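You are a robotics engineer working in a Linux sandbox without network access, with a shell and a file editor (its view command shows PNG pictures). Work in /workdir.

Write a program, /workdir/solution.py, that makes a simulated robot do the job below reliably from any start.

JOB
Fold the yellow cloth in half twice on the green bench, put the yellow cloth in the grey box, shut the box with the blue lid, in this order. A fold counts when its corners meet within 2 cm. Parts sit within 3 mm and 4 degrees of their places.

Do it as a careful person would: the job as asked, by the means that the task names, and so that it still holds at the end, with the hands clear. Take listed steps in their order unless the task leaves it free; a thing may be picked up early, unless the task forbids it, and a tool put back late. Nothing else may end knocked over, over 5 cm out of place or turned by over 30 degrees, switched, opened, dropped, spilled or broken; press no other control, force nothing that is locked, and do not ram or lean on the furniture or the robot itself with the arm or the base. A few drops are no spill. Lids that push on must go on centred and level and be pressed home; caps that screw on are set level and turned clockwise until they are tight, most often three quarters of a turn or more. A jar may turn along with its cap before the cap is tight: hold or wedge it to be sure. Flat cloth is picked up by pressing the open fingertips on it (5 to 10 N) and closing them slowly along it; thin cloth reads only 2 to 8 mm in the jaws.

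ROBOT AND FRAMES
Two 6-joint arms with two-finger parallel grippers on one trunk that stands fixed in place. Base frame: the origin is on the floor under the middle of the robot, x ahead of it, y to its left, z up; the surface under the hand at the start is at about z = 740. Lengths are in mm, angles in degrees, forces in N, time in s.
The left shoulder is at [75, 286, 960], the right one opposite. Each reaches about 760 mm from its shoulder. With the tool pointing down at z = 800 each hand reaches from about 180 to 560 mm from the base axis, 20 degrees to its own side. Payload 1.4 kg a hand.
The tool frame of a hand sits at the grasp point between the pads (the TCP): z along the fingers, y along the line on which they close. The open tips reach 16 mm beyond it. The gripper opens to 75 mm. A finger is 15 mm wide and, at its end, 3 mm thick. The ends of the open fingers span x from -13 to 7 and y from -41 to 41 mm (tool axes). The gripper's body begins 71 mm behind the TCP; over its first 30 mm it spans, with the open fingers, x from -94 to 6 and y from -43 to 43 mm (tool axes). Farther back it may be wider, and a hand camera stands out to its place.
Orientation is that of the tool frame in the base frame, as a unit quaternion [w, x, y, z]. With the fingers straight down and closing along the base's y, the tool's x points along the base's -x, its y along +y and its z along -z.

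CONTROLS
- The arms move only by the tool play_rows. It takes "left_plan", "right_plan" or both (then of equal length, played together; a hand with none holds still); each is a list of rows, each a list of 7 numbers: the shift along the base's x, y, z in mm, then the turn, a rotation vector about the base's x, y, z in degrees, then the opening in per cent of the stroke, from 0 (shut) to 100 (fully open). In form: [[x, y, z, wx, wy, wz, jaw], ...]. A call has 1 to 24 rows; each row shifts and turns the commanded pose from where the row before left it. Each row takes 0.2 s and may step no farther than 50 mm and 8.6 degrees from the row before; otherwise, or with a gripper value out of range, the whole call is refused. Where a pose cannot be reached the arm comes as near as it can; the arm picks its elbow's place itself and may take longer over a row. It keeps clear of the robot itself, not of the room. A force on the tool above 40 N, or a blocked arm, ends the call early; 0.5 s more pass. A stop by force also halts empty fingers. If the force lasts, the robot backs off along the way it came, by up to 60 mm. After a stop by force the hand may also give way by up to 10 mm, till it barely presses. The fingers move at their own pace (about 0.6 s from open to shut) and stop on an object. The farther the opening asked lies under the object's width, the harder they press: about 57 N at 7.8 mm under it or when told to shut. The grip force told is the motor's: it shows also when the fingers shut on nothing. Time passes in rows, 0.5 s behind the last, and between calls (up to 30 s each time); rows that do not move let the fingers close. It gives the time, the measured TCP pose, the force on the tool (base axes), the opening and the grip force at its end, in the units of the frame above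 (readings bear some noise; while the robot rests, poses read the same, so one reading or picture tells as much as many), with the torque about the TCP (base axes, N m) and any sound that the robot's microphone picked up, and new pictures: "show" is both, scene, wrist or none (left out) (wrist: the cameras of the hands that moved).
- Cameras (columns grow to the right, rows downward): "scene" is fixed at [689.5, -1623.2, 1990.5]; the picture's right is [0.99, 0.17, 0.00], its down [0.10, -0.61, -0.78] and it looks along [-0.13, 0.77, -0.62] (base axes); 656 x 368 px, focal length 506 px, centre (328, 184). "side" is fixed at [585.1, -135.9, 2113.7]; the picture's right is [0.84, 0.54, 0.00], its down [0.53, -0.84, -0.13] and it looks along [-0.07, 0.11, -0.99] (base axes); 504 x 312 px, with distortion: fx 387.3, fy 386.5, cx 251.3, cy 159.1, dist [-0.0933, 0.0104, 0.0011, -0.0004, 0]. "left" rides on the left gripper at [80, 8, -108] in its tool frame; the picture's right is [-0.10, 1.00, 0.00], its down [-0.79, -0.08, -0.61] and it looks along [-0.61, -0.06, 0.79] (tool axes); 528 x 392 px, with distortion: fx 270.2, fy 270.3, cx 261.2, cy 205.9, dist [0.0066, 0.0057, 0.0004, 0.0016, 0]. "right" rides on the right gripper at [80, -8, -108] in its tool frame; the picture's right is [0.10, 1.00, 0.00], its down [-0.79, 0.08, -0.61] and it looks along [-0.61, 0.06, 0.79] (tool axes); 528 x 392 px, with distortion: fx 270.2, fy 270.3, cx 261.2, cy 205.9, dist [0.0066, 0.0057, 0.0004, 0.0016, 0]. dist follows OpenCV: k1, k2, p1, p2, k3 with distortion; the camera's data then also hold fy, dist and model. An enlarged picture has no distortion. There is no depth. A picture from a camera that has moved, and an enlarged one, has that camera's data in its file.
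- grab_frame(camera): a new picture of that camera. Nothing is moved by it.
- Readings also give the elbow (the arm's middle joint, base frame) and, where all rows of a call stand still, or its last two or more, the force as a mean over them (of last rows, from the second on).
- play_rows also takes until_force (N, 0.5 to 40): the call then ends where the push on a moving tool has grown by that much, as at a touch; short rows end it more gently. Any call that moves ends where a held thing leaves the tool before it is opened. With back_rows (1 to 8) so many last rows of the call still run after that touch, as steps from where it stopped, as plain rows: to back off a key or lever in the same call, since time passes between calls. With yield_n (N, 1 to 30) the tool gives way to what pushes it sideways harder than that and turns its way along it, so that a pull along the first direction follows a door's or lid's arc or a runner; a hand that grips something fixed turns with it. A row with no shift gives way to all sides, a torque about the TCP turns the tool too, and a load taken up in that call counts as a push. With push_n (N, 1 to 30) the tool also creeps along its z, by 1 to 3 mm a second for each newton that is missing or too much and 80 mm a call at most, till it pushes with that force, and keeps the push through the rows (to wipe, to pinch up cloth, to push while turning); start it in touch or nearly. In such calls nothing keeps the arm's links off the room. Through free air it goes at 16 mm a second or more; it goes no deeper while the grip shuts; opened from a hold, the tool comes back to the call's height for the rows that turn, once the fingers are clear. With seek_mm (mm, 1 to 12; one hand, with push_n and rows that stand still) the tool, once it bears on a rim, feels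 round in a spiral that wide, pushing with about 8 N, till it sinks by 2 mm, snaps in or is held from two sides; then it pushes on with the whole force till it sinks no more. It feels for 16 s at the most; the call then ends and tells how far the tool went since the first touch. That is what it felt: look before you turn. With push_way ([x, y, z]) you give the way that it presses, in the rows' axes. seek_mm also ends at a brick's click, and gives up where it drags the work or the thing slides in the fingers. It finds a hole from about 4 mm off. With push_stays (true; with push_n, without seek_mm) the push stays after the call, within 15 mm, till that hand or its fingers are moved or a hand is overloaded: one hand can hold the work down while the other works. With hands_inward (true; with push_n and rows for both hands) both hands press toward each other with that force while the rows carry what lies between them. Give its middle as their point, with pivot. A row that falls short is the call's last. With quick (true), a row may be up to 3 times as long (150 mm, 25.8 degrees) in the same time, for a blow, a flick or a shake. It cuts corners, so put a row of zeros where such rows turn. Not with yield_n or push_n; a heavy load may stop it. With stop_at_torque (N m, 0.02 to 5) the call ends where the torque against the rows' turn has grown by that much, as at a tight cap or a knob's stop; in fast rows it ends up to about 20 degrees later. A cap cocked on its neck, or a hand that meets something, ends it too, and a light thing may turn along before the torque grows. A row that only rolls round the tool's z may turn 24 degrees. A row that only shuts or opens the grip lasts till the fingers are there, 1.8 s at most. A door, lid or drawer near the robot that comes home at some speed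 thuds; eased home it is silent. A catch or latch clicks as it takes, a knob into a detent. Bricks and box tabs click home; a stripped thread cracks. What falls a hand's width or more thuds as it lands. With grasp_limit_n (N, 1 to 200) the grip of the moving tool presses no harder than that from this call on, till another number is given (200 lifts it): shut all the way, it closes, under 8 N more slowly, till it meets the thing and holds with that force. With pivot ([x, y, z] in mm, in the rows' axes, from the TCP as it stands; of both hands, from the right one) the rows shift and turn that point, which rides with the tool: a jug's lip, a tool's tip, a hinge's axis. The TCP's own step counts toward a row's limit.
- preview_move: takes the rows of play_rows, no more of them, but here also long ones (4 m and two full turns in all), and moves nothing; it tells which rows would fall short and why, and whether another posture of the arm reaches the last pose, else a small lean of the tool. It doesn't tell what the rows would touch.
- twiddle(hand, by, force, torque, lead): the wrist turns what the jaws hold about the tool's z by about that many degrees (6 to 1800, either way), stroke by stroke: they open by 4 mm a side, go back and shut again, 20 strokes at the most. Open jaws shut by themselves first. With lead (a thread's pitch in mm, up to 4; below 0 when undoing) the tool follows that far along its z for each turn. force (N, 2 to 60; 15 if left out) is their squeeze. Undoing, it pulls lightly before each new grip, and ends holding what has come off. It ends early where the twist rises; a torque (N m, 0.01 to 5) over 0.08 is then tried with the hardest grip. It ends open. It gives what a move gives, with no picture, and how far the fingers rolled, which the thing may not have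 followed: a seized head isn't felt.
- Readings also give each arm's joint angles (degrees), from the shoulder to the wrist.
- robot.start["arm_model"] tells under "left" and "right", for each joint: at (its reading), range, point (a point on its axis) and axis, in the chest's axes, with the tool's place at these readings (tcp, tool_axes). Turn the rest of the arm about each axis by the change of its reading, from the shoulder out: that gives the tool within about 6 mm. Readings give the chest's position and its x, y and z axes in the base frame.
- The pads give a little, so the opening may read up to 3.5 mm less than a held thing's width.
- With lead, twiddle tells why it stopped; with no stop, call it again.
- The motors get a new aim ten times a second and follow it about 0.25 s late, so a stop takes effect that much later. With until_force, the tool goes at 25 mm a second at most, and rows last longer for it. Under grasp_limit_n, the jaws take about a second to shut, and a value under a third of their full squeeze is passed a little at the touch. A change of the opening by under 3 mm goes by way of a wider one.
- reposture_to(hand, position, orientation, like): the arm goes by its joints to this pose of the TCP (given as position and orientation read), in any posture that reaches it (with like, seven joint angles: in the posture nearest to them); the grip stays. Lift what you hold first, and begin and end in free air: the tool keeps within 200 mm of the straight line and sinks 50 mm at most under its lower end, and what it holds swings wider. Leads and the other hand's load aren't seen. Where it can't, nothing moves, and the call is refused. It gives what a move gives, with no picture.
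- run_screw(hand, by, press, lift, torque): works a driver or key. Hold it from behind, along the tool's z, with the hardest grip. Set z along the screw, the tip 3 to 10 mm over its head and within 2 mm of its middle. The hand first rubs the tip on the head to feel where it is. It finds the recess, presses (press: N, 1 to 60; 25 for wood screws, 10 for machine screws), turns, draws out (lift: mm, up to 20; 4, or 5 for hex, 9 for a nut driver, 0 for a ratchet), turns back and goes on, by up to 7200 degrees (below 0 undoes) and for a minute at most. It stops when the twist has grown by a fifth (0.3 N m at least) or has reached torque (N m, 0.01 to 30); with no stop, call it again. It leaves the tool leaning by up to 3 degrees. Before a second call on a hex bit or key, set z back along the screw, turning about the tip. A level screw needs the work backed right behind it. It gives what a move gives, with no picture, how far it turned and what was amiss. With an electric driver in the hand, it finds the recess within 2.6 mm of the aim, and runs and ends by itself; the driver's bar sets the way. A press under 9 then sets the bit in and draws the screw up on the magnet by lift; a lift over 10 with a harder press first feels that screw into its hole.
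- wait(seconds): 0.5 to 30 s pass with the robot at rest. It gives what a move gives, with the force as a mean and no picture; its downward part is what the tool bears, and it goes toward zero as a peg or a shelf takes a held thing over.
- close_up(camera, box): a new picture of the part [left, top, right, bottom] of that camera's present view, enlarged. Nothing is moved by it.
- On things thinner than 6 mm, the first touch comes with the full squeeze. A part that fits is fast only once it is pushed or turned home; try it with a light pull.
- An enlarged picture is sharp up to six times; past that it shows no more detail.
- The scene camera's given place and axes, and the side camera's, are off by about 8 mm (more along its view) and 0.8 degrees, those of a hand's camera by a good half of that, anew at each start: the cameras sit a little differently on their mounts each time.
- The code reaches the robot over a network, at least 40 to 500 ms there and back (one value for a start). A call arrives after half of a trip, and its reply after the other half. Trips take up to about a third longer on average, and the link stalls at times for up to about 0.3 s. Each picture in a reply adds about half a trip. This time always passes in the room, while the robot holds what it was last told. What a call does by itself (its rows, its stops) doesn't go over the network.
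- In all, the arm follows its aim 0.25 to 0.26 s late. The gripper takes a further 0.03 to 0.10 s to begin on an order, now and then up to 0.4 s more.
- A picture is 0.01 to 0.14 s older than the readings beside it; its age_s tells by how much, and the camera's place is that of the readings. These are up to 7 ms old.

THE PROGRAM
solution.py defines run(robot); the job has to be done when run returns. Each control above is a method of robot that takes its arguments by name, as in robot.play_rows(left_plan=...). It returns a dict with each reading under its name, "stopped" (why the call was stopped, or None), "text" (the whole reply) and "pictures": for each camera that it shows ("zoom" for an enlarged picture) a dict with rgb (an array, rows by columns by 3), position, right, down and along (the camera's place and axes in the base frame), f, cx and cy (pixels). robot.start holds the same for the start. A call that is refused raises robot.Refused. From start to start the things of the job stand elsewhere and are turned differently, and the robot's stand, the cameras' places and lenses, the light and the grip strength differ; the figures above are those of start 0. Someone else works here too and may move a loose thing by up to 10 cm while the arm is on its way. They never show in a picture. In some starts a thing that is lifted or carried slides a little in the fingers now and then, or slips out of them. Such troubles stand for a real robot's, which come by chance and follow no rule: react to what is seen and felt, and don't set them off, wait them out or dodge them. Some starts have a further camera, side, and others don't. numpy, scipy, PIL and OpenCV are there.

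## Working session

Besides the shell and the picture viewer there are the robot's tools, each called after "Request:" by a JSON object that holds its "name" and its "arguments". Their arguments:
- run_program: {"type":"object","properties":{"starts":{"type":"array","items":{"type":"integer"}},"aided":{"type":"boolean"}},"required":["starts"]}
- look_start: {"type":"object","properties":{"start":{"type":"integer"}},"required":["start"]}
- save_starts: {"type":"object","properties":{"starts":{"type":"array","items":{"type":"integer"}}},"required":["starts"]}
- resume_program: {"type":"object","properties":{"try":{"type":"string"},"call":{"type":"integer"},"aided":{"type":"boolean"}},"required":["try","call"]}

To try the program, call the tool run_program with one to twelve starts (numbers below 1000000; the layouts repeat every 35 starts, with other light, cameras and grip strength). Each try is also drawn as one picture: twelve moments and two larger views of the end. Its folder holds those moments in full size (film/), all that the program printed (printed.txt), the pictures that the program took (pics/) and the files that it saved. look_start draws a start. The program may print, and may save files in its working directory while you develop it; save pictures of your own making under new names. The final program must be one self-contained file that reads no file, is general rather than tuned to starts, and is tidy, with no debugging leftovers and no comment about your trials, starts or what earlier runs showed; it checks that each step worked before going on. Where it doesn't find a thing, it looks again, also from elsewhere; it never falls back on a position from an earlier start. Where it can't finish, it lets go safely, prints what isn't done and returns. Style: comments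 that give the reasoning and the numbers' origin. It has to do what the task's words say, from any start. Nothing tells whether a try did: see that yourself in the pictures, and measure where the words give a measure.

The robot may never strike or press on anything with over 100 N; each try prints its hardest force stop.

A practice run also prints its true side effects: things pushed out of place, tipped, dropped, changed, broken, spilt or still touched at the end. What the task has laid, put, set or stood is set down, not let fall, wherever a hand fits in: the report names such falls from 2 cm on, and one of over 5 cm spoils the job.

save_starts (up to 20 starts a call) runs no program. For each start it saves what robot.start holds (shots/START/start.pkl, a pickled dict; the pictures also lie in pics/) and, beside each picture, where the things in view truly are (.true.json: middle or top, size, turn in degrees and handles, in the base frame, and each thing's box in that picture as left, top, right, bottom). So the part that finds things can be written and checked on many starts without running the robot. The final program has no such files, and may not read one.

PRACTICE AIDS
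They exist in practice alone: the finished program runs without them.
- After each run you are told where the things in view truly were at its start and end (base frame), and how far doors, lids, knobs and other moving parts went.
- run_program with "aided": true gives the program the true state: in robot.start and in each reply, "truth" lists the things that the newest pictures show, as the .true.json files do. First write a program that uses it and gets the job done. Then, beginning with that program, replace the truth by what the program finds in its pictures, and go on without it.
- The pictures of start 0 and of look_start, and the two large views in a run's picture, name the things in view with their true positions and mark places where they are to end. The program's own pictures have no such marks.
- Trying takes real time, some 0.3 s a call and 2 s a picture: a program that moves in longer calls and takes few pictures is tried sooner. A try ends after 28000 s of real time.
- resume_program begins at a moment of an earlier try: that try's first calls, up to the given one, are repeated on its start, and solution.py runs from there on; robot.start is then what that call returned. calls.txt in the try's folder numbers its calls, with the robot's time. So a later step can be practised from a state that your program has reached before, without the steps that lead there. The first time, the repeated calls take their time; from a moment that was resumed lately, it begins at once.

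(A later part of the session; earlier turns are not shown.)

```bash
cd /workdir && sed -n 1,420p src/c_cloth.py
```

```text
# --------------------------------------------------------------------------------- handling cloth

def pair(rig, middle, angle, span, tilts, lean=0.0):
    """Both hands facing each other across `span`, their jaws closing along the heading `angle`.

    Each hand's body overhangs its fingertips by 98 mm towards the other, so `tilts` swings the
    bodies apart. `lean` tips both about the line between them."""
    across = heading(angle + 90)
    return {arm: (middle + arm.side * span / 2 * across, turn(-lean * across) @ hand_axes(angle - 90 * arm.side, tilt))
            for arm, tilt in zip(rig.arms, tilts)}


def in_reach(poses, spare):
    """Whether the poses would still be in reach if they lay `spare` farther out or nearer in."""
    return all(arm.reaches(tip + 8 * UP + spare * way, rot, 4.0)
               for arm, (tip, rot) in poses.items() for way in (unit((tip - arm.base) * [1, 1, 0]), -AHEAD))


def ramp(start, end):
    """Openings for closing or spreading the fingers on cloth: 6 mm a row at most, then a pause."""
    return list(np.linspace(start, end, 2 + int(abs(end - start) / 6))[1:]) + [end, end]


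def pinch(rig, grips, opening):
    """Shuts the pressing fingers slowly; where they stall on the way, presses less and shuts again."""
    rig.hold(list(grips), ramp(opening, 0))
    opening = max(arm.width for arm in grips)
    if opening > 14:
        note("stalled", [arm.width for arm in grips])  #D
        rig.move([shifted(grips, 2 * UP)], 40)
        rig.hold(list(grips), ramp(opening, 0))


def relax(rig, grips, speed):
    """Stops pressing, and drops the trim, which was good only on this spot."""
    for arm in grips:
        arm.trim = np.zeros(6)
    rig.move([grips], speed)


def part(rig, poses):
    """Takes facing hands up and away from each other."""
    rig.move([raised({arm: (tip + 40 * rot[:, 0] * [1, 1, 0], rot) for arm, (tip, rot) in poses.items()}, 70)], 70)


def unpinch(rig, grips, opening, force):
    """Undoes a pinch of both hands: fingers that open while they press spread the cloth out again."""
    rig.press(grips, force)
    rig.hold(list(grips), ramp(0, min(opening + 8, STROKE)))
    rig.move([grips, raised(grips, 30)], 70)
    part(rig, shifted(grips, 30 * UP))


def carry(rig, stations, speed):
    rig.move([eased(poses) for poses in stations], speed)
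    show(rig, "carry", list(stations[0]), stations[-1])  #D
    if min(arm.width for arm in stations[0]) < EMPTY:
        raise Trouble("the cloth slipped out of the fingers")


def open_along(rig, stations, jaws):
    """Opens the fingers while the hands move, one station and one opening to a row."""
    stations = [eased(poses) for poses in stations]
    rig.play({arm: [arm.order(*poses[arm]) for poses in stations] for arm in stations[0]}, jaws)
    return stations[-1]


def slide(rig, stations, force):
    """Slides the cloth over the bench under the fingertips, which grip it better than the bench does.

    A push of 0.7 times the load along the way makes up for the friction that holds the soft arm back."""
    stations = [eased(poses) for poses in stations]
    rig.travel(raised(stations[0], 80), 20)
    rig.move([raised(stations[0], 7)], 70)
    rig.press(stations[0], force)
    rig.follow({arm: [arm.order(*b[arm], force * (0.7 * unit(b[arm][0] - a[arm][0]) - UP))
                      for a, b in zip(stations, stations[1:])] for arm in stations[0]}, 50)
    show(rig, "dragged", list(stations[0]), stations[-1])  #D
    rig.move([stations[-1], raised(stations[-1], 80)], 70)


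# --------------------------------------------------------------------------- placing the flat cloth

def turns_needed(sheet):
    """How many quarter turns anticlockwise bring the cloth the best way round for folding.

    The cloth is not cut true: opposite edges are bowed the same way, by some 6 mm. The second
    pinch takes up more of the outer layers than of the inner, and the warp gives some of that
    back when it points ahead and to the left. Cloth with no warp is folded as it lies."""
    warp = sheet.warp()
    if np.linalg.norm(warp) < 2:
        return 0
    return round((bearing(sheet.ahead()) + 45 - bearing(warp)) / 90) % 4


def sheet_site(rig, sheet):
    """A place in reach of both hands, near the cloth, where its corners can swing round freely."""
    room, radius = rig.room(), rig.size / math.sqrt(2)
    ring = np.array([radius * heading(angle) for angle in range(0, 360, 6)])
    sites = [np.array([x, y, rig.bench]) for x in range(390, 490, 10) for y in range(-120, 125, 5)
             if x >= min(460, sheet.middle[0] - 50)]
    return min(sites, key=lambda site: 2 * max(0, radius + 5 - rig.gap(site[None]))
               + 0.5 * max(0, -room(site + ring).min()) + 0.1 * np.linalg.norm(site - sheet.middle))


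def draw_near(rig, sheet, site):
    """Draws the cloth to the site by its near edge: cloth can be pulled, but not pushed."""
    near = sheet.facing(-AHEAD)
    poses = {arm: (sheet.on_edge(near, 0.5 - 0.37 * arm.side) - 15 * sheet.normals[near] + UP, hand_axes())
             for arm in rig.arms}
    rig.places["cloth"] = site
    slide(rig, [shifted(poses, t * (site - sheet.middle)) for t in np.linspace(0, 1, 6)], 5)


def turn_sheet(rig, sheet):
    """Gives the cloth a quarter turn like a steering wheel, squaring and centring it on the way."""
    site = sheet_site(rig, sheet)
    note("spin site", site)  #D
    if sheet.middle[0] - site[0] > 50:
        draw_near(rig, sheet, site)
        return
    yaw, radius, stations = bearing(sheet.ahead()), rig.size / 2 - 16, []
    for t in np.linspace(0, 1, 13):
        middle = sheet.middle + min(1, 3 * t) * (site - sheet.middle) + UP
        angle = (1 - t) * yaw + (t - 0.5) * 90
        stations.append({arm: (middle + arm.side * radius * heading(angle + 90), hand_axes(angle)) for arm in rig.arms})
    rig.places["cloth"], rig.turns = site, rig.turns - 1
    slide(rig, stations, 4)


# ------------------------------------------------------------------- first fold: sheet into strip

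SHEET_PINCH = 36  # Gathers a tuft 18 mm high: enough for the pads, and little enough to stay centred.
STRIP_DRAG = 30  # How far the strip is drawn on once it lies, to pull its lower half straight.
STRIP_PUSH = 15  # How far the rear fingers then nudge the crease on, so that it lies down forward.


def strip_laying(rig, site, angle, span):
    """Stations that lay the hanging cloth down round the site, crease first along the heading `angle`.

    The hem touches down first; the hands then sink as fast as they advance, so the cloth unrolls."""
    way, drop = heading(angle), rig.size / 2 - 3
    end = site + way * (drop - rig.size / 4)
    # (short of the end, height, lean)
    path = [(drop + STRIP_DRAG + 10, drop + 15, 0), (drop + STRIP_DRAG - 5, drop - 8, -6),
            (STRIP_DRAG + 20, 30, -10), (STRIP_DRAG, 20, -10), (0, 16, -10)]
    return [pair(rig, end - back * way + high * UP, angle, span, (10, 10), lean) for back, high, lean in path]


def strip_site(rig):
    """Where, and along which heading, to lay the strip.

    The two creases cross at right angles, and the pair of hands can turn by about 45 degrees either
    way; so the strip goes down on the slant. It should lie on free bench, and the hands must reach
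    it, clear of box and lid, both now and for the second fold."""
    room, size, sites = rig.room(), rig.size, []
    for angle in (-40, -45, -50):
        way, across = heading(angle), heading(angle + 90)
        swept = np.array([a * way + b * across for a in (-size / 4 - STRIP_DRAG, -size / 4, 0, size / 4)
                          for b in np.linspace(-size / 2, size / 2, 9)])
        for x in range(380, 510, 10):
            for y in range(-100, 110, 10):
                site = np.array([x, y, rig.bench])
                grips = pair(rig, site + UP, angle + 90, size / 2 - 15, (33, 15))
                if in_reach(grips, 12):
                    cost = (1.5 * max(0, 12 - room(site + swept[9:]).min()) + 2 * max(0, 12 - rig.gap(site + swept))
                            + 20 * max(0, 15 - rig.gap(hull([grips], STROKE)))
                            + 0.5 * abs(angle + 45) + 0.1 * math.hypot(x - 410, y - 10))
                    sites.append((cost, site, angle))
    # Checking a whole path is slow, so it is done only till twenty good ones are found.
    plans = []
    for cost, site, angle in sorted(sites, key=lambda choice: choice[0]):
        path = strip_laying(rig, site, angle, size - 16)
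        path.append(shifted(path[-1], 30 * heading(angle) - 10 * UP))
        strain = max(arm.ease(*pose)[1] for poses in (path[0], path[-1]) for arm, pose in poses.items())
        if strain < np.inf:
            path = [eased(poses) for poses in path]
            gap = rig.gap(hull(path, 30))
            if gap > 0:
                plans.append((cost + 0.5 * strain + 20 * max(0, 12 - gap), site, angle, path))
        if sum(plan[0] < cost + 25 for plan in plans) >= 20:
            break
    for _, site, angle, path in sorted(plans, key=lambda plan: plan[0]):
        if rig.allows(path):
            note("strip site", _, site, angle)  #D
            return site, angle
    raise Trouble("there is no room to lay the cloth")


def sheet_line(sheet):
    """The first crease, between points 12 mm inside the left and right edges: middle, heading, span."""
    left = sheet.facing(heading(90))
    ends = [sheet.on_edge(k) - 12 * sheet.normals[k] for k in (left, (left + 2) % 4)]
    line = ends[0] - ends[1]
    return (ends[0] + ends[1]) / 2 + UP, bearing(line) - 90, np.linalg.norm(line)


def pinch_sheet(rig, sheet, tilts):
    """Pinches the middles of the left and right edges, from a hover above them; gives the crease."""
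    views = [rig.look(arm) for arm in rig.arms]
    if not lies_still(views, sheet):
        raise Trouble("the cloth has been moved")
    # Seen from nearly the posture of the pinch, what is left of the arms' errors cancels.
    sheet = trace_sheet(views, sheet.corners, 1.5)
    middle, angle, span = sheet_line(sheet)
    grips = pair(rig, middle, angle, span, tilts)
    rig.move([raised(grips, 60), shifted(grips, 7 * UP)], 80)
    rig.settle(shifted(grips, 7 * UP))
    if not lies_still([rig.look(arm) for arm in rig.arms], sheet):
        raise Trouble("the cloth has been moved")
    rig.press(grips, 7)
    pinch(rig, grips, SHEET_PINCH)
    rig.pinches += 1
    # Each half should have given half of the tuft. Where one gave all of it, the crease is off the
    # middle and worth one more pinch; after that the cloth is no longer smooth enough to tell.
    lengths = [length for arm in rig.arms
               for length in flaps(rig, arm, -14 * arm.side * heading(angle + 90), heading(angle))]
    lopsided = rig.pinches == 1 and min(lengths, default=np.inf) < rig.size / 2 - SHEET_PINCH
    note("extent", lengths, [arm.width for arm in rig.arms])  #D
    if lopsided or not all(EMPTY < arm.width < 10 for arm in rig.arms):
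        unpinch(rig, grips, SHEET_PINCH, 7)
        raise Trouble("the fingers did not get the middle of the cloth")
    relax(rig, grips, 80)
    return middle, angle, span


def fold_sheet(rig, sheet):
    middle, angle, span = sheet_line(sheet)
    tilts = next((np.array(tilts, float) for tilts in ((15, 15), (24, 15), (15, 24), (24, 24))
                  if in_reach(pair(rig, middle, angle, span, tilts), 4)), None)
    if tilts is None:
        draw_near(rig, sheet, sheet_site(rig, sheet))
        return
    rig.travel(raised(pair(rig, middle, angle, span + 40, tilts), 100), SHEET_PINCH)
    site, final = strip_site(rig)
    middle, angle, span = pinch_sheet(rig, sheet, tilts)
    span = max(span + 8, rig.size - 20)  # The soft arms turn 8 mm too much into a light pull on the crease.
    path = strip_laying(rig, site, final, span)
    over = np.mean([tip for tip, _ in path[0].values()], axis=0)
    top = over[2] - middle[2]
    carry(rig, [pair(rig, middle + high * UP, angle, span, tilts) for high in (15, 60, 100, top)], 70)
    start = middle + top * UP
    # The way over is arched, so that the hem clears the lid's knob and the box's rim.
    carry(rig, [pair(rig, start + t * (over - start) + 35 * math.sin(math.pi * t) ** 0.5 * UP,
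                     angle + t * (final - angle), span, tilts + t * (10 - tilts))
                for t in (0.15, 0.5, 0.85)] + path[:1], 90)
    rig.places["cloth"] = site
    carry(rig, path[1:], 50)
    # The hands move on by half of what they open: the rear fingers stand still and push nothing back.
    way, jaws = heading(final), [5, 10, 16, 24, 30]
    open_along(rig, [shifted(path[-1], way * jaw / 2) for jaw in jaws], jaws)
    end = shifted(path[-1], way * (jaws[-1] / 2 + STRIP_PUSH) - 6 * UP)
    rig.move([eased(end), raised(end, 22), raised(end, 70)], 60)


# ----------------------------------------------------------------- second fold: strip into packet

# The left hand pinches the strip's open edge, the right hand its spine (the first crease).
# The upper layer is gathered sooner than the lower, so a wide pinch leaves their corners uneven,
# and one under about 55 mm misses the lower layer. The narrow one is tried first.
EDGE_PINCHES = (58, 70)
STRIP_INSETS = (10, 11)  # Half a finger's width and 3 mm to spare.
STRIP_ALONG = (-2, 0)  # The left pinch goes a little towards the near end, where the upper layer is longer.
STRIP_YAWS = (8, 10)  # The cloth creases a little on the bias; jaws turned against it lay the halves square.
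PACKET_TILTS = (26, 26)  # With 24 degrees the two hands would meet at a span of 112 mm; it is about 125.
PACKET_DRAG = 70  # Four layers need a longer draw than two to lie straight.


def packet_laying(rig, site, span):
    """Stations that lay the hanging strip down round the site, crease first, towards the robot.

    The hands lean back by up to 45 degrees, as far as their bodies clear the bench, so that the
    crease comes out of the jaws nearly lying."""
    drop = rig.size / 2 - 32  # Less what is in the jaws.
    end = site - AHEAD * (drop - rig.size / 4)
    # (short of the end, height, lean)
    path = [(drop + PACKET_DRAG + 10, drop + 12, 22), (drop + PACKET_DRAG - 30, drop - 14, 26),
            (PACKET_DRAG - 5, 34, 45), (PACKET_DRAG - 30, 22, 45), (0, 16, 45)]
    return [pair(rig, end + [back, DIAG * (high > 50), high], 0, span, PACKET_TILTS, lean) for back, high, lean in path]  #D
    return [pair(rig, end + back * AHEAD + high * UP, 0, span, PACKET_TILTS, lean) for back, high, lean in path]


def packet_site(rig):
    """Free bench beside the box, with 150 mm between the two for the right hand."""
    room, box, quarter = rig.room(), rig.places["box"][0], rig.size / 4
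    swept = np.array([[a, b, 0] for a in (-quarter, 0, quarter, quarter + PACKET_DRAG)
                      for b in (-quarter, 0, quarter + 10)])
    wanted = np.array([np.clip(box[0], 440, 460), max(-30, box[1] + BOX.half + 150 + quarter), rig.bench])
    sites = [wanted + [x, y, 0] for x in range(-30, 40, 10) for y in range(-40, 70, 10)]
    sites.sort(key=lambda site: 3 * max(0, 20 - room(site + swept).min()) + np.linalg.norm(site - wanted))
    for site in sites:
        path = [eased(poses) for poses in packet_laying(rig, site, 2 * quarter - 30)]
        if rig.gap(hull(path, 30)) > 10 and rig.allows(path):
            note("packet site", site, site - wanted)  #D
            return site
    raise Trouble("there is no room to lay the cloth")


def strip_ends(rig, strip):
    """For each hand its end of the second crease, and the way from the spine to the open edge."""
    edge = strip.facing(heading(135))
    out = unit(strip.normals[edge] - strip.normals[edge - 2])
    centre = (strip.on_edge(edge - 1) + strip.on_edge(edge - 3)) / 2
    return {arm: centre + out * ((strip.on_edge(k) - centre) @ out) + along * np.cross(out, UP)
            for arm, k, along in zip(rig.arms, (edge, edge - 2), STRIP_ALONG)}, out


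def strip_tilts(ends, right):
    """Tilts that keep the hands apart. At 30 and 12 degrees they meet at a span of 122 mm, turned
    hands sooner; with 9 mm to spare, each degree more on both gives 4 mm."""
    edge, spine = ends.values()
    span = np.linalg.norm(edge - spine) - sum(STRIP_INSETS)
    return np.array([30, right]) + max(0.0, 131 + 0.5 * sum(STRIP_YAWS) - span) / 4


def strip_grips(rig, ends, insets, high, right_tilt=12):
    edge, spine = ends.values()
    out = unit(edge - spine)
    a, b = edge - insets[0] * out, spine + insets[1] * out
    poses = pair(rig, (a + b) / 2 + high * UP, bearing(out) - 90, (a - b) @ out, strip_tilts(ends, right_tilt))
    return eased({arm: (tip, turn(-yaw * UP) @ rot) for (arm, (tip, rot)), yaw in zip(poses.items(), STRIP_YAWS)})


def pinch_strip(rig, ends, out):
    """Pinches both layers at both ends of the second crease; gives the grips."""
    left, right = rig.arms
    near = strip_grips(rig, ends, (-6, -4), 26)
    rig.move([near], 80)
    rig.settle(near, 2)
    for arm, inward in ((left, -out), (right, out)):
        shift = edge_shift(rig.look(arm), ends[arm], inward, 40, 1)
        note("edge again", arm.name, shift)  #D
        if shift is None and arm is left:
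            raise Trouble("the cloth has been moved")
        # The rounded spine touches the bench about 5 mm inside its outline.
        ends[arm] = ends[arm] + (5.0 if shift is None else shift) * inward
    grips = strip_grips(rig, ends, STRIP_INSETS, 1)
    edge, spine = {left: grips[left]}, {right: grips[right]}
    rig.move([shifted(grips, 9 * UP)], 60)
    rig.hold([left], [EDGE_PINCHES[0]] * 2)
    rig.settle(shifted(grips, 9 * UP))
    rig.press(edge, 4)
    rig.press(spine, 6)
    # At the spine the layers are joined and rise together. Lifting that tuft by 25 mm runs a ridge
    # of both layers across to the left fingers, which alone would gather only the upper one.
    pinch(rig, spine, STROKE)
    right.trim = np.zeros(6)
    span = np.linalg.norm(grips[left][0] - grips[right][0])
    slack = span - math.sqrt(span ** 2 - (STROKE / 2) ** 2 - 25 ** 2)
    rig.move([{right: strip_grips(rig, ends, (0, STRIP_INSETS[1] + inward), high, tilt)[right]}
              for inward, high, tilt in ((3, 1, 14), (slack, 25, 22))], 40)
    for opening in EDGE_PINCHES:
        if left.jaw < opening:
            rig.hold([left], ramp(0, opening))
        pinch(rig, edge, opening)
        # A layer that was missed has not been drawn in, and still reaches nearly to its full length.
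        lengths = flaps(rig, left, -30 * out, np.cross(out, UP))
        note("extents", lengths, left.width, right.width)  #D
        if all(1.5 < arm.width < 14 for arm in rig.arms) and max(lengths, default=0) < rig.size / 2 - 14:
            relax(rig, edge, 40)
            return grips
    unpinch(rig, grips, STROKE, 6)
    raise Trouble("the fingers did not get both layers")


def fold_strip(rig, strip):
    if rig.places["box"] is None:
        locate(rig, BOX, rig.right)
    ends, out = strip_ends(rig, strip)
    rig.travel(strip_grips(rig, ends, (-10, -10), 70), STROKE)
    site = packet_site(rig)
    a, b = (tip for tip, _ in pinch_strip(rig, ends, out).values())
    middle, angle, span = (a + b) / 2, bearing(out) - 90, np.linalg.norm(a - b)
    path = packet_laying(rig, site, span)
    over = np.mean([tip for tip, _ in path[0].values()], axis=0)
    top = over[2] - middle[2]
    rise = (30, strip_tilts(ends, 22)), (60, PACKET_TILTS), (100, PACKET_TILTS), (top, PACKET_TILTS)
    carry(rig, [pair(rig, middle + high * UP, angle, span, tilts) for high, tilts in rise], 70)
    start = middle + top * UP
    carry(rig, [pair(rig, start + t * (over - start) + 25 * math.sin(math.pi * t) ** 0.5 * UP,
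                     (1 - t) * angle, span, PACKET_TILTS, t * 22) for t in (0.15, 0.5, 0.85)] + path[:1], 90)
    rig.places["cloth"] = site
    carry(rig, path[1:], 50)
    # The fingers slide out along their own length and open as they go, so the cloth stays behind.
    rig.hold(rig.arms, [5, 10, 16, 16])
    backs, jaws = (5, 12, 20, 28, 36, 44, 50, 50), (18, 22, 28, 36, 44, 52, 56, 56)
    part(rig, open_along(rig, [{arm: (tip - back * rot[:, 2], rot) for arm, (tip, rot) in eased(path[-1]).items()}
                               for back in backs], jaws))


# ------------------------------------------------------------------------------ evening the corners

CORNERS_MEET = 20.0  # The task's measure of a fold.
TOP_PINCH = 33  # Under about 30 mm a pinch raises nothing, from about 38 mm more than one layer.
TOP_SPOT = (30, 28)  # Behind and inside the top corner: both fingers stand on the top layer alone.


def draw_top(rig, corner, ahead, pull, opening):
    """Pinches the top layer near its corner and draws it forward; gives the width that it pinched."""
    spot = corner - TOP_SPOT[0] * ahead - TOP_SPOT[1] * np.cross(UP, ahead)
    # The layer is tied along the spine, so its corner swings a little inward as it comes forward.
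    way, rot = turn(-10 * UP) @ ahead, hand_axes(bearing(ahead), 12)
    farthest = spot + (pull + 4) * way + 14 * UP
    arm = min(rig.arms, key=lambda arm: arm.ease(farthest, rot)[1])
    grip = end = {arm: (spot, arm.ease(farthest, rot)[0])}
    rig.travel({other: rig.home(other) for other in rig.arms if other is not arm})
    rig.travel(raised(grip, 70), opening)
    rig.move([shifted(grip, 14 * UP)], 70)
    rig.settle(shifted(grip, 14 * UP), 2)
    rig.press(grip, TOP_FORCE)
    pinch(rig, grip, opening)
    width = arm.width
    note("top", arm.name, opening, pull, width)  #D
    if EMPTY < width < 4.5:  # One layer, doubled, reads 2 to 3 mm.
        end = shifted(grip, pull * way)
        rig.move([shifted(grip, 12 * UP), shifted(end, 12 * UP + 4 * way)], 30)
        rig.press(end, TOP_FORCE)
    if width > EMPTY:
        rig.hold([arm], ramp(0, opening + 4))
    rig.move([shifted(end, 10 * UP), raised(end, 70)], 60)
```

```bash
cd /workdir && sed -n 420,600p src/c_cloth.py; cat src/d_lid.py
```

```text
    rig.move([shifted(end, 10 * UP), raised(end, 70)], 60)
    return width


def even_corners(rig, packet):
    """Measures how the four corners meet, and draws the top one up to the others where it lags.

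    The top layer goes round the outside of the second crease, and so tends to end short."""
    ahead, opening = packet.ahead(), TOP_PINCH
    outward = turn(45 * UP) @ ahead
    near = max(packet.corners, key=lambda corner: corner @ outward) - 12 * outward + 3 * UP
    for tries_left in range(4, -1, -1):
        corners = loose_corners(rig, rig.left, near, ahead)
        gaps = np.linalg.norm(corners[:, None] - corners, axis=-1)
        rig.spread, lag = gaps.max(), ((corners - corners[0]) @ ahead).max()
        # 4 mm are kept in hand for the error of the measurement; a lag of under 8 is not worth a pinch.
        if gaps[0].max() < CORNERS_MEET - 4 or lag < 8 or not tries_left:
            return
        width = draw_top(rig, corners[0], ahead, min(lag - 2, 35), opening)
        opening += 3 * (int(width < EMPTY) - int(width > 4.5))


def folds(rig, sheet):
    """How often the cloth is halved, by the lengths of its outline."""
    sides = (sheet.lengths[:2] + sheet.lengths[2:]) / 2 / rig.size
    if not all(0.38 < side < 0.63 or side > 0.8 for side in sides):
        raise Trouble("the cloth lies crumpled")
    return int((sides < 0.63).sum())


def fold(rig):
    if rig.size is None:
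        sheet = survey(rig)
        rig.turns = turns_needed(sheet)
        note("turns", rig.turns, sheet.warp())  #D
    else:
        sheet = inspect(rig)
    count = folds(rig, sheet)
    if count == 2:
        even_corners(rig, sheet)
        stage(rig, 2, sheet)  #D
    elif count == 1:
        fold_strip(rig, sheet)
    elif rig.turns:
        turn_sheet(rig, sheet)
    else:
        fold_sheet(rig, sheet)
    return count == 2


# ------------------------------------------------------------------------------------ into the box

PACKET_PINCH = 50  # From 6 mm outside the spine to 44 mm inside it, where all four layers lie.
PACKET_TILT = 15  # Keeps the hand's body well over the box's rim.


def spine_grip(arm, pin, inward, jaw, high=0.0):
    """The pose with the inner finger at `pin`, rolled so that the outer one stands 4 mm lower, on the bench."""
    roll = math.degrees(math.asin(4 / max(jaw, 28)))
    rot = turn(roll * np.cross(inward, UP)) @ hand_axes(bearing(inward) - 90, PACKET_TILT)
    return eased({arm: (pin - jaw / 2 * inward + high * UP, rot)})


def take_packet(rig, packet):
    """Grips the packet by its spine, so that no layer can fall open; gives the grip and the way inward.

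    The inner finger pins all the layers and stands still while the outer one sweeps the spine up."""
    arm, inward = rig.right, np.cross(UP, packet.ahead())
    spine = packet.middle + inward * ((packet.on_edge(packet.facing(-inward)) - packet.middle) @ inward)
    pin = spine + (PACKET_PINCH - 6) * inward + 2 * UP
    rig.travel({**spine_grip(arm, pin, inward, PACKET_PINCH, 70), rig.left: rig.home(rig.left)}, STROKE)
    near = spine_grip(arm, pin - 8 * inward, inward, PACKET_PINCH, 32)
    rig.move([near], 70)
    rig.settle(near, 2)
    view = rig.look(arm)
    shift = edge_shift(view, spine, inward, 25, 2)
    note("edge again", shift)  #D
    if shift is None and edge_shift(view, spine, inward, 70, 2) is None:
        raise Trouble("the cloth has been moved")
    pin = pin + (shift or 0.0) * inward
    near = spine_grip(arm, pin, inward, PACKET_PINCH, 16)
    rig.move([near], 60, PACKET_PINCH)
    rig.settle(near)
    rig.press(spine_grip(arm, pin, inward, PACKET_PINCH), 5)
    jaws = list(np.linspace(PACKET_PINCH, 0, 12)[1:]) + [0, 0]
    track = [spine_grip(arm, pin - DRAW * (1 - jaw / PACKET_PINCH) * inward, inward, max(jaw, 8)) for jaw in jaws]
    rig.play({arm: [arm.order(*poses[arm], 2 * inward - 5 * UP) for poses in track]}, jaws)
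    note("gather", arm.width, (arm.tip() - pin) @ inward)  #D
    relax(rig, track[-1], 60)
    if not 2 < arm.width < 20:
        raise Trouble("the fingers did not get the cloth")
    return track[-1][arm][0], inward


def box_trail(rig, box):
    """Fingertip places that trail the packet in over the box's left wall, and the hand's yaw.

    The hem passes over the rim, and the layers come to lie as they did on the bench. The grip is
    about 35 mm from the spine, so ending 42 mm right of the middle centres the packet."""
    yaw = wrap(bearing(box[1][:, 0]), 90)
    left = heading(yaw + 90)
    end = box[0] * [1, 1, 0] + (rig.bench + 4) * UP - 42 * left  # The box's floor is 4 mm thick.
    # (short of the end, height)
    path = (190, 120), (152, 100), (95, 78), (45, 45), (15, 24), (0, 14)
    return [end + back * left + high * UP for back, high in path], yaw


def pack(rig, packet, box):
    arm = rig.right

    def hang(places, yaws):
        return [{arm: (place, hand_axes(yaw, PACKET_TILT))} for place, yaw in zip(places, yaws)]

    grip, inward = take_packet(rig, packet)
    places, final = box_trail(rig, box)
    yaw, shares = bearing(inward) - 90, np.array([0.25, 0.5, 0.75, 1.0])
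    # Rising a little towards the hem peels the packet off the bench instead of dragging it.
    rise = [grip + up * UP + along * inward for up, along in ((15, 0), (70, 10), (places[0][2] - grip[2] + 4, 30))]
    carry(rig, hang(rise, [yaw] * 3), 70)
    carry(rig, hang(rise[-1] + np.outer(shares, places[0] - rise[-1]), yaw + shares * (final - yaw)), 80)
    # A wall or two show past the hanging cloth: enough to tell whether the box is still there.
    seen, sides = trace_slab([rig.look(arm)], BOX, box, [10, 10, 1.5, 0.2, 0.2, 5])
    if FAKE: sides = 0  #D
    if sides == 0 or np.linalg.norm(seen[0] - box[0]) > 15:
        places, final = box_trail(rig, locate(rig, BOX, arm)[0])
        carry(rig, hang([places[0] + 60 * UP], [final]), 80)
    rig.places["cloth"] = rig.places["box"][0] - BOX.top * UP
    stations = hang(places, [final] * len(places))
    carry(rig, stations, 50)
    # The inner finger stands still while the outer one lets the spine down.
    jaws = [10, 15, 20, 26, 32, 36, 36]
    end = open_along(rig, [shifted(stations[-1], (jaw - 8) / 2 * heading(final - 90) - 4 * UP) for jaw in jaws], jaws)
    rig.move([raised(end, 40), raised(end, 80)], 60)


def tuck(rig, box, over):
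    """Draws in cloth that lies over the rim, with a fingertip on the cloth inside."""
    arm = rig.right
    side = box[1] @ np.r_[np.clip(over[:2], -52, 52), 0]  # Any farther out, the hand would meet the wall.
    start = {arm: ((box[0] + side) * [1, 1, 0] + UP * (rig.bench + 10), hand_axes(0, PACKET_TILT))}
    end = shifted(start, -40 * unit(side))
    rig.travel(raised(start, 90), 0)
    rig.move([eased(start)], 50)
    rig.follow({arm: [arm.order(*eased(poses)[arm], -3 * UP) for poses in (start, end)]}, 30)
    rig.move([raised(end, 10), raised(end, 90)], 60)


def stow(rig):
    box, view = locate(rig, BOX, rig.right)
    rows, columns = np.nonzero(ndimage.binary_opening(view.yellow, iterations=2))
    seen = (view.on_level(np.c_[columns, rows], box[0][2]) - box[0]) @ box[1]
    out = np.abs(seen[:, :2]).max(axis=1) - (BOX.half - 3)  # From the inner face of the wall.
    note("in box", (out < 0).sum(), ((out > 0) & (out < 43)).sum(), out[out < 43].max() if (out < 43).any() else None)  #D
    if (out < 0).sum() < 2000:  # The packet fills over 10000 pixels from here.
        pack(rig, inspect(rig), box)
        stage(rig, 4, None)  #D
        return False
    over = seen[(out > 0) & (out < 43)]
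    if len(over) > 15:
        tuck(rig, box, over.mean(axis=0))
    return len(over) <= 15


# ----------------------------------------------------------------------------------------- the lid

def knob_grip(lid, yaw, tilt):
    """The pose with the pads' ends round the knob, a little above its middle."""
    rot = turn(np.degrees(np.cross(UP, lid[1][:, 2]))) @ hand_axes(yaw, tilt)
    return lid[0] + 14.5 * lid[1][:, 2] + rot @ (TIP - [-1, 0, 7]), rot


def on_knob(arm):
    return abs(arm.width - 2 * KNOB) < 10


def carried(pose, start, goal):
    """Where a pose gets to if it rides along with a body that goes from `start` to `goal`."""
    change = goal[1] @ start[1].T
    return goal[0] + change @ (pose[0] - start[0]), change @ pose[1]


def plan_lid(arm, lid, goal, square):
    """The most upright grip (yaw, tilt) that reaches both the lid and the goal, in any of its four turns.

    Gives that grip and the goal so turned, or None twice. For the box the grip must be `square`
    to the lid and fairly upright; for passing the lid along the bench any will do."""
    best = np.inf, None, None
    own = wrap(bearing(lid[1][:, 0]), 90)
    for yaw in (own + np.arange(-90, 91, 90) if square else np.arange(-90, 91, 15)):
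        for tilt in range(5, 30 if square else 55, 5):
            grip = knob_grip(lid, yaw, tilt)
            for quarter in range(4):
                end = goal[0], turn(UP * 90 * quarter) @ goal[1]
                twist = abs(wrap(bearing(end[1][:, 0]) - bearing(lid[1][:, 0])))
                cost = tilt + 0.1 * twist + 0.1 * abs(yaw)
                poses = grip, carried(grip, lid, end)
                if cost < best[0] and all(arm.reaches(tip + UP * high, rot, 8.0 if tilt < 35 else 4.0)
                                          for tip, rot in poses for high in (0, 65 if square else 35)):
                    best = cost, (yaw, tilt), end
    return best[1:]


def lid_in_hand(rig, arm, hand, lid):
    """The poses of the hand and the held lid now, from earlier ones; the picture shows any slide."""
    if not on_knob(arm):
        rig.places["lid"] = None
        raise Trouble("the lid slipped out of the fingers")
    view = rig.look(arm); keep(view.rgb, "held"); note("expect", carried(lid, hand, arm.pose())[0], arm.width)  #D
    return arm.pose(), trace_slab([rig.look(arm)], LID, carried(lid, hand, arm.pose()), [3, 3, 1.5, 1, 1, 3])[0]


def take_lid(rig, arm, lid, yaw, tilt):
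    """Lifts the lid by 20 mm; gives the poses of the hand and the lid."""
    grip = {arm: knob_grip(lid, yaw, tilt)}
    rig.travel(raised(grip, 90), 55)
    rig.move([shifted(grip, 35 * UP)], 70)
    lid, sides = trace_slab([rig.look(arm)], LID, lid, [5, 5, 1, 0.3, 0.3, 3])
    if sides < 2:
        raise Trouble("the lid has been moved")
    grip = {arm: knob_grip(lid, yaw, tilt)}
    rig.move([shifted(grip, 3 * UP)], 50)
    rig.settle(grip, 1.5)
    rig.hold([arm], [40, 30, 20, 10, 10])  # Over 8 mm under the knob's width gives the full grip.
    show(rig, "knob", [arm], grip)  #D
    if not on_knob(arm):
        raise Trouble("the fingers missed the knob")
    hand = arm.pose()
    relax(rig, shifted(grip, 20 * UP), 40)
    return lid_in_hand(rig, arm, hand, lid)


def bring_lid(rig, arm, hand, lid, goal):
    """Takes the held lid up, then over to 16 mm above the goal; gives the pose that sets it there."""
    height = max(lid[0][2], goal[0][2] + 16)  # Its plug reaches 9 mm under its top.
    start, over = (np.r_[lid[0][:2], height], lid[1]), (np.r_[goal[0][:2], height], goal[1])
    rig.places["lid"] = None
    rig.move([{arm: carried(hand, lid, start)}], 60)
    rig.move([{arm: carried(hand, lid, between(start, over, t))} for t in (0.25, 0.5, 0.75, 1)], 100)
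    hand, lid = lid_in_hand(rig, arm, hand, lid)
    rig.places["lid"] = goal
    return {arm: carried(hand, lid, goal)}


def release_lid(rig, arm, poses):
    rig.move([poses], 40)
    rig.hold([arm], [28, 34, 42, 50, 50])
    arm.trim = np.zeros(6)
    hand = {arm: arm.pose()}
    rig.move([raised(hand, 40), raised(hand, 90)], 70)


def pass_lid(rig, arm, lid):
    """Sets the lid down on free bench in the middle, where both hands reach it."""
    room = rig.room()
    rim = np.array([[a, b, 0] for a in (-1, 0, 1) for b in (-1, 0, 1)]) * LID.half
    sites = [np.array([x, y, rig.bench + LID.top]) for x in range(340, 500, 10) for y in range(-80, 90, 10)]
    site = min(sites, key=lambda site: 3 * max(0, 25 - room(site + rim).min()) + math.hypot(site[0] - 400, site[1]))
    grip, goal = plan_lid(arm, lid, (site, np.eye(3)), False)
    note("relay", site, grip)  #D
    if grip is None:
        raise Trouble("the lid is out of reach")
    poses = bring_lid(rig, arm, *take_lid(rig, arm, lid, *grip), goal)
    rig.move([shifted(poses, 3 * UP)], 40)
    rig.press(poses, 3)
    show(rig, "set", [arm], poses)  #D
    release_lid(rig, arm, poses)


def put_on(rig, lid, grip, goal):
    arm = rig.right
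    poses = bring_lid(rig, arm, *take_lid(rig, arm, lid, *grip), goal)
    rig.move([shifted(poses, 10 * UP)], 30)
    rig.settle(shifted(poses, 10 * UP), 0.7)
    truth(rig, "above")  #D
    rig.press(poses, 5)  # Lightly first, so that the plug finds its way in; then home.
    rig.press(poses, 12)
    show(rig, "home", [arm], poses); truth(rig, "home")  #D
    release_lid(rig, arm, poses)


def seated(lid, box):
    """Whether the lid sits within the task's 3 mm of its place, and well within its 4 degrees."""
    miss = lid[0] - box[0] - UP * LID.depth
    twist = wrap(bearing(lid[1][:, 0]) - bearing(box[1][:, 0]), 90)
    slope = math.degrees(math.acos(min(1.0, lid[1][2, 2])))
    note("seat miss", miss, twist, slope)  #D
    return math.hypot(*miss[:2]) < 3 and abs(miss[2]) < 3 and abs(twist) < 2 and slope < 1.5


def shut(rig):
    guess = rig.places["lid"] or search(rig, lambda views: spot_slab(views, LID, rig.bench + LID.top))
    if guess is None:
        raise Trouble("the lid is not to be seen")
    rig.places["lid"] = guess
    arm, other = rig.arms if guess[0][1] > 110 else rig.arms[::-1]  # The right hand reaches no farther left.
    rig.travel({other: rig.home(other)})
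    lid = locate(rig, LID, arm)[0]
    if seated(lid, rig.places["box"]):
        return True
    grip = None
    if arm is rig.right and lid[0][2] < rig.bench + LID.top + 5:
        box = locate(rig, BOX, arm)[0]
        grip, goal = plan_lid(arm, lid, (box[0] + UP * LID.depth, box[1]), True)
        note("put on", grip)  #D
    # A lid that sits badly on the box is taken off as well, since it hides the rim.
    if grip is None:
        pass_lid(rig, arm, lid)
    else:
        put_on(rig, lid, grip, goal)
    return False


# ----------------------------------------------------------------------------------------- the job

def let_go(rig):
    """Sets down whatever the hands hold, opens them and takes them clear."""
    holding = [arm for arm in rig.arms if arm.holds()]
    if holding:
        drop = max(0.0, min(arm.tip()[2] for arm in holding) - rig.bench - 12)
        rig.follow({arm: [(arm.command[0] - drop * UP, arm.command[1])] for arm in holding}, 40, until_force=15)
    tracks = {}
    for arm in rig.arms:
        arm.trim = np.zeros(6)
        rig.hold([arm], [max(arm.width, jaw) for jaw in (10, 20, 30, 40, 45, 45)])
        lift = max(0.0, rig.bench + 110 - arm.tip()[2])
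        tracks[arm] = [(arm.command[0] + [0, aside * arm.side, lift], arm.command[1]) for aside in (0, 50)]
    rig.follow(tracks, 70)


def withdraw(rig):
    rig.travel({arm: rig.home(arm) for arm in rig.arms})
    return True


def persist(rig, step, rounds):
    """Each round of a step looks first, and says so if it finds its work done; else it acts."""
    for _ in range(rounds):
        try:
            if step(rig):
                return True
        except (Trouble, rig.robot.Refused) as trouble:
            print(f"{step.__name__}: {trouble}")
            note("TROUBLE", step.__name__, trouble)  #D
            let_go(rig)
    return False


def run(robot):
    rig = Rig(robot)
    setup(rig)  #D
    # Each step gets about three times the rounds that it needs when nothing goes wrong.
    steps = [(fold, 12, "fold the cloth in half twice"), (stow, 6, "put the cloth in the box"),
             (shut, 10, "shut the box with the lid")]
    while steps and persist(rig, *steps[0][:2]):
        steps.pop(0)
    persist(rig, withdraw, 3)
    undone = [words for _, _, words in steps]
    if rig.spread is not None and rig.spread > CORNERS_MEET:
        undone.insert(0, f"bring all four corners within 2 cm (the farthest two lie {rig.spread:.0f} mm apart)")
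    print("Not done: " + "; ".join(undone) if undone else f"Done; the corners met within {rig.spread:.0f} mm.")
    note("END", undone, rig.spread)  #D
```

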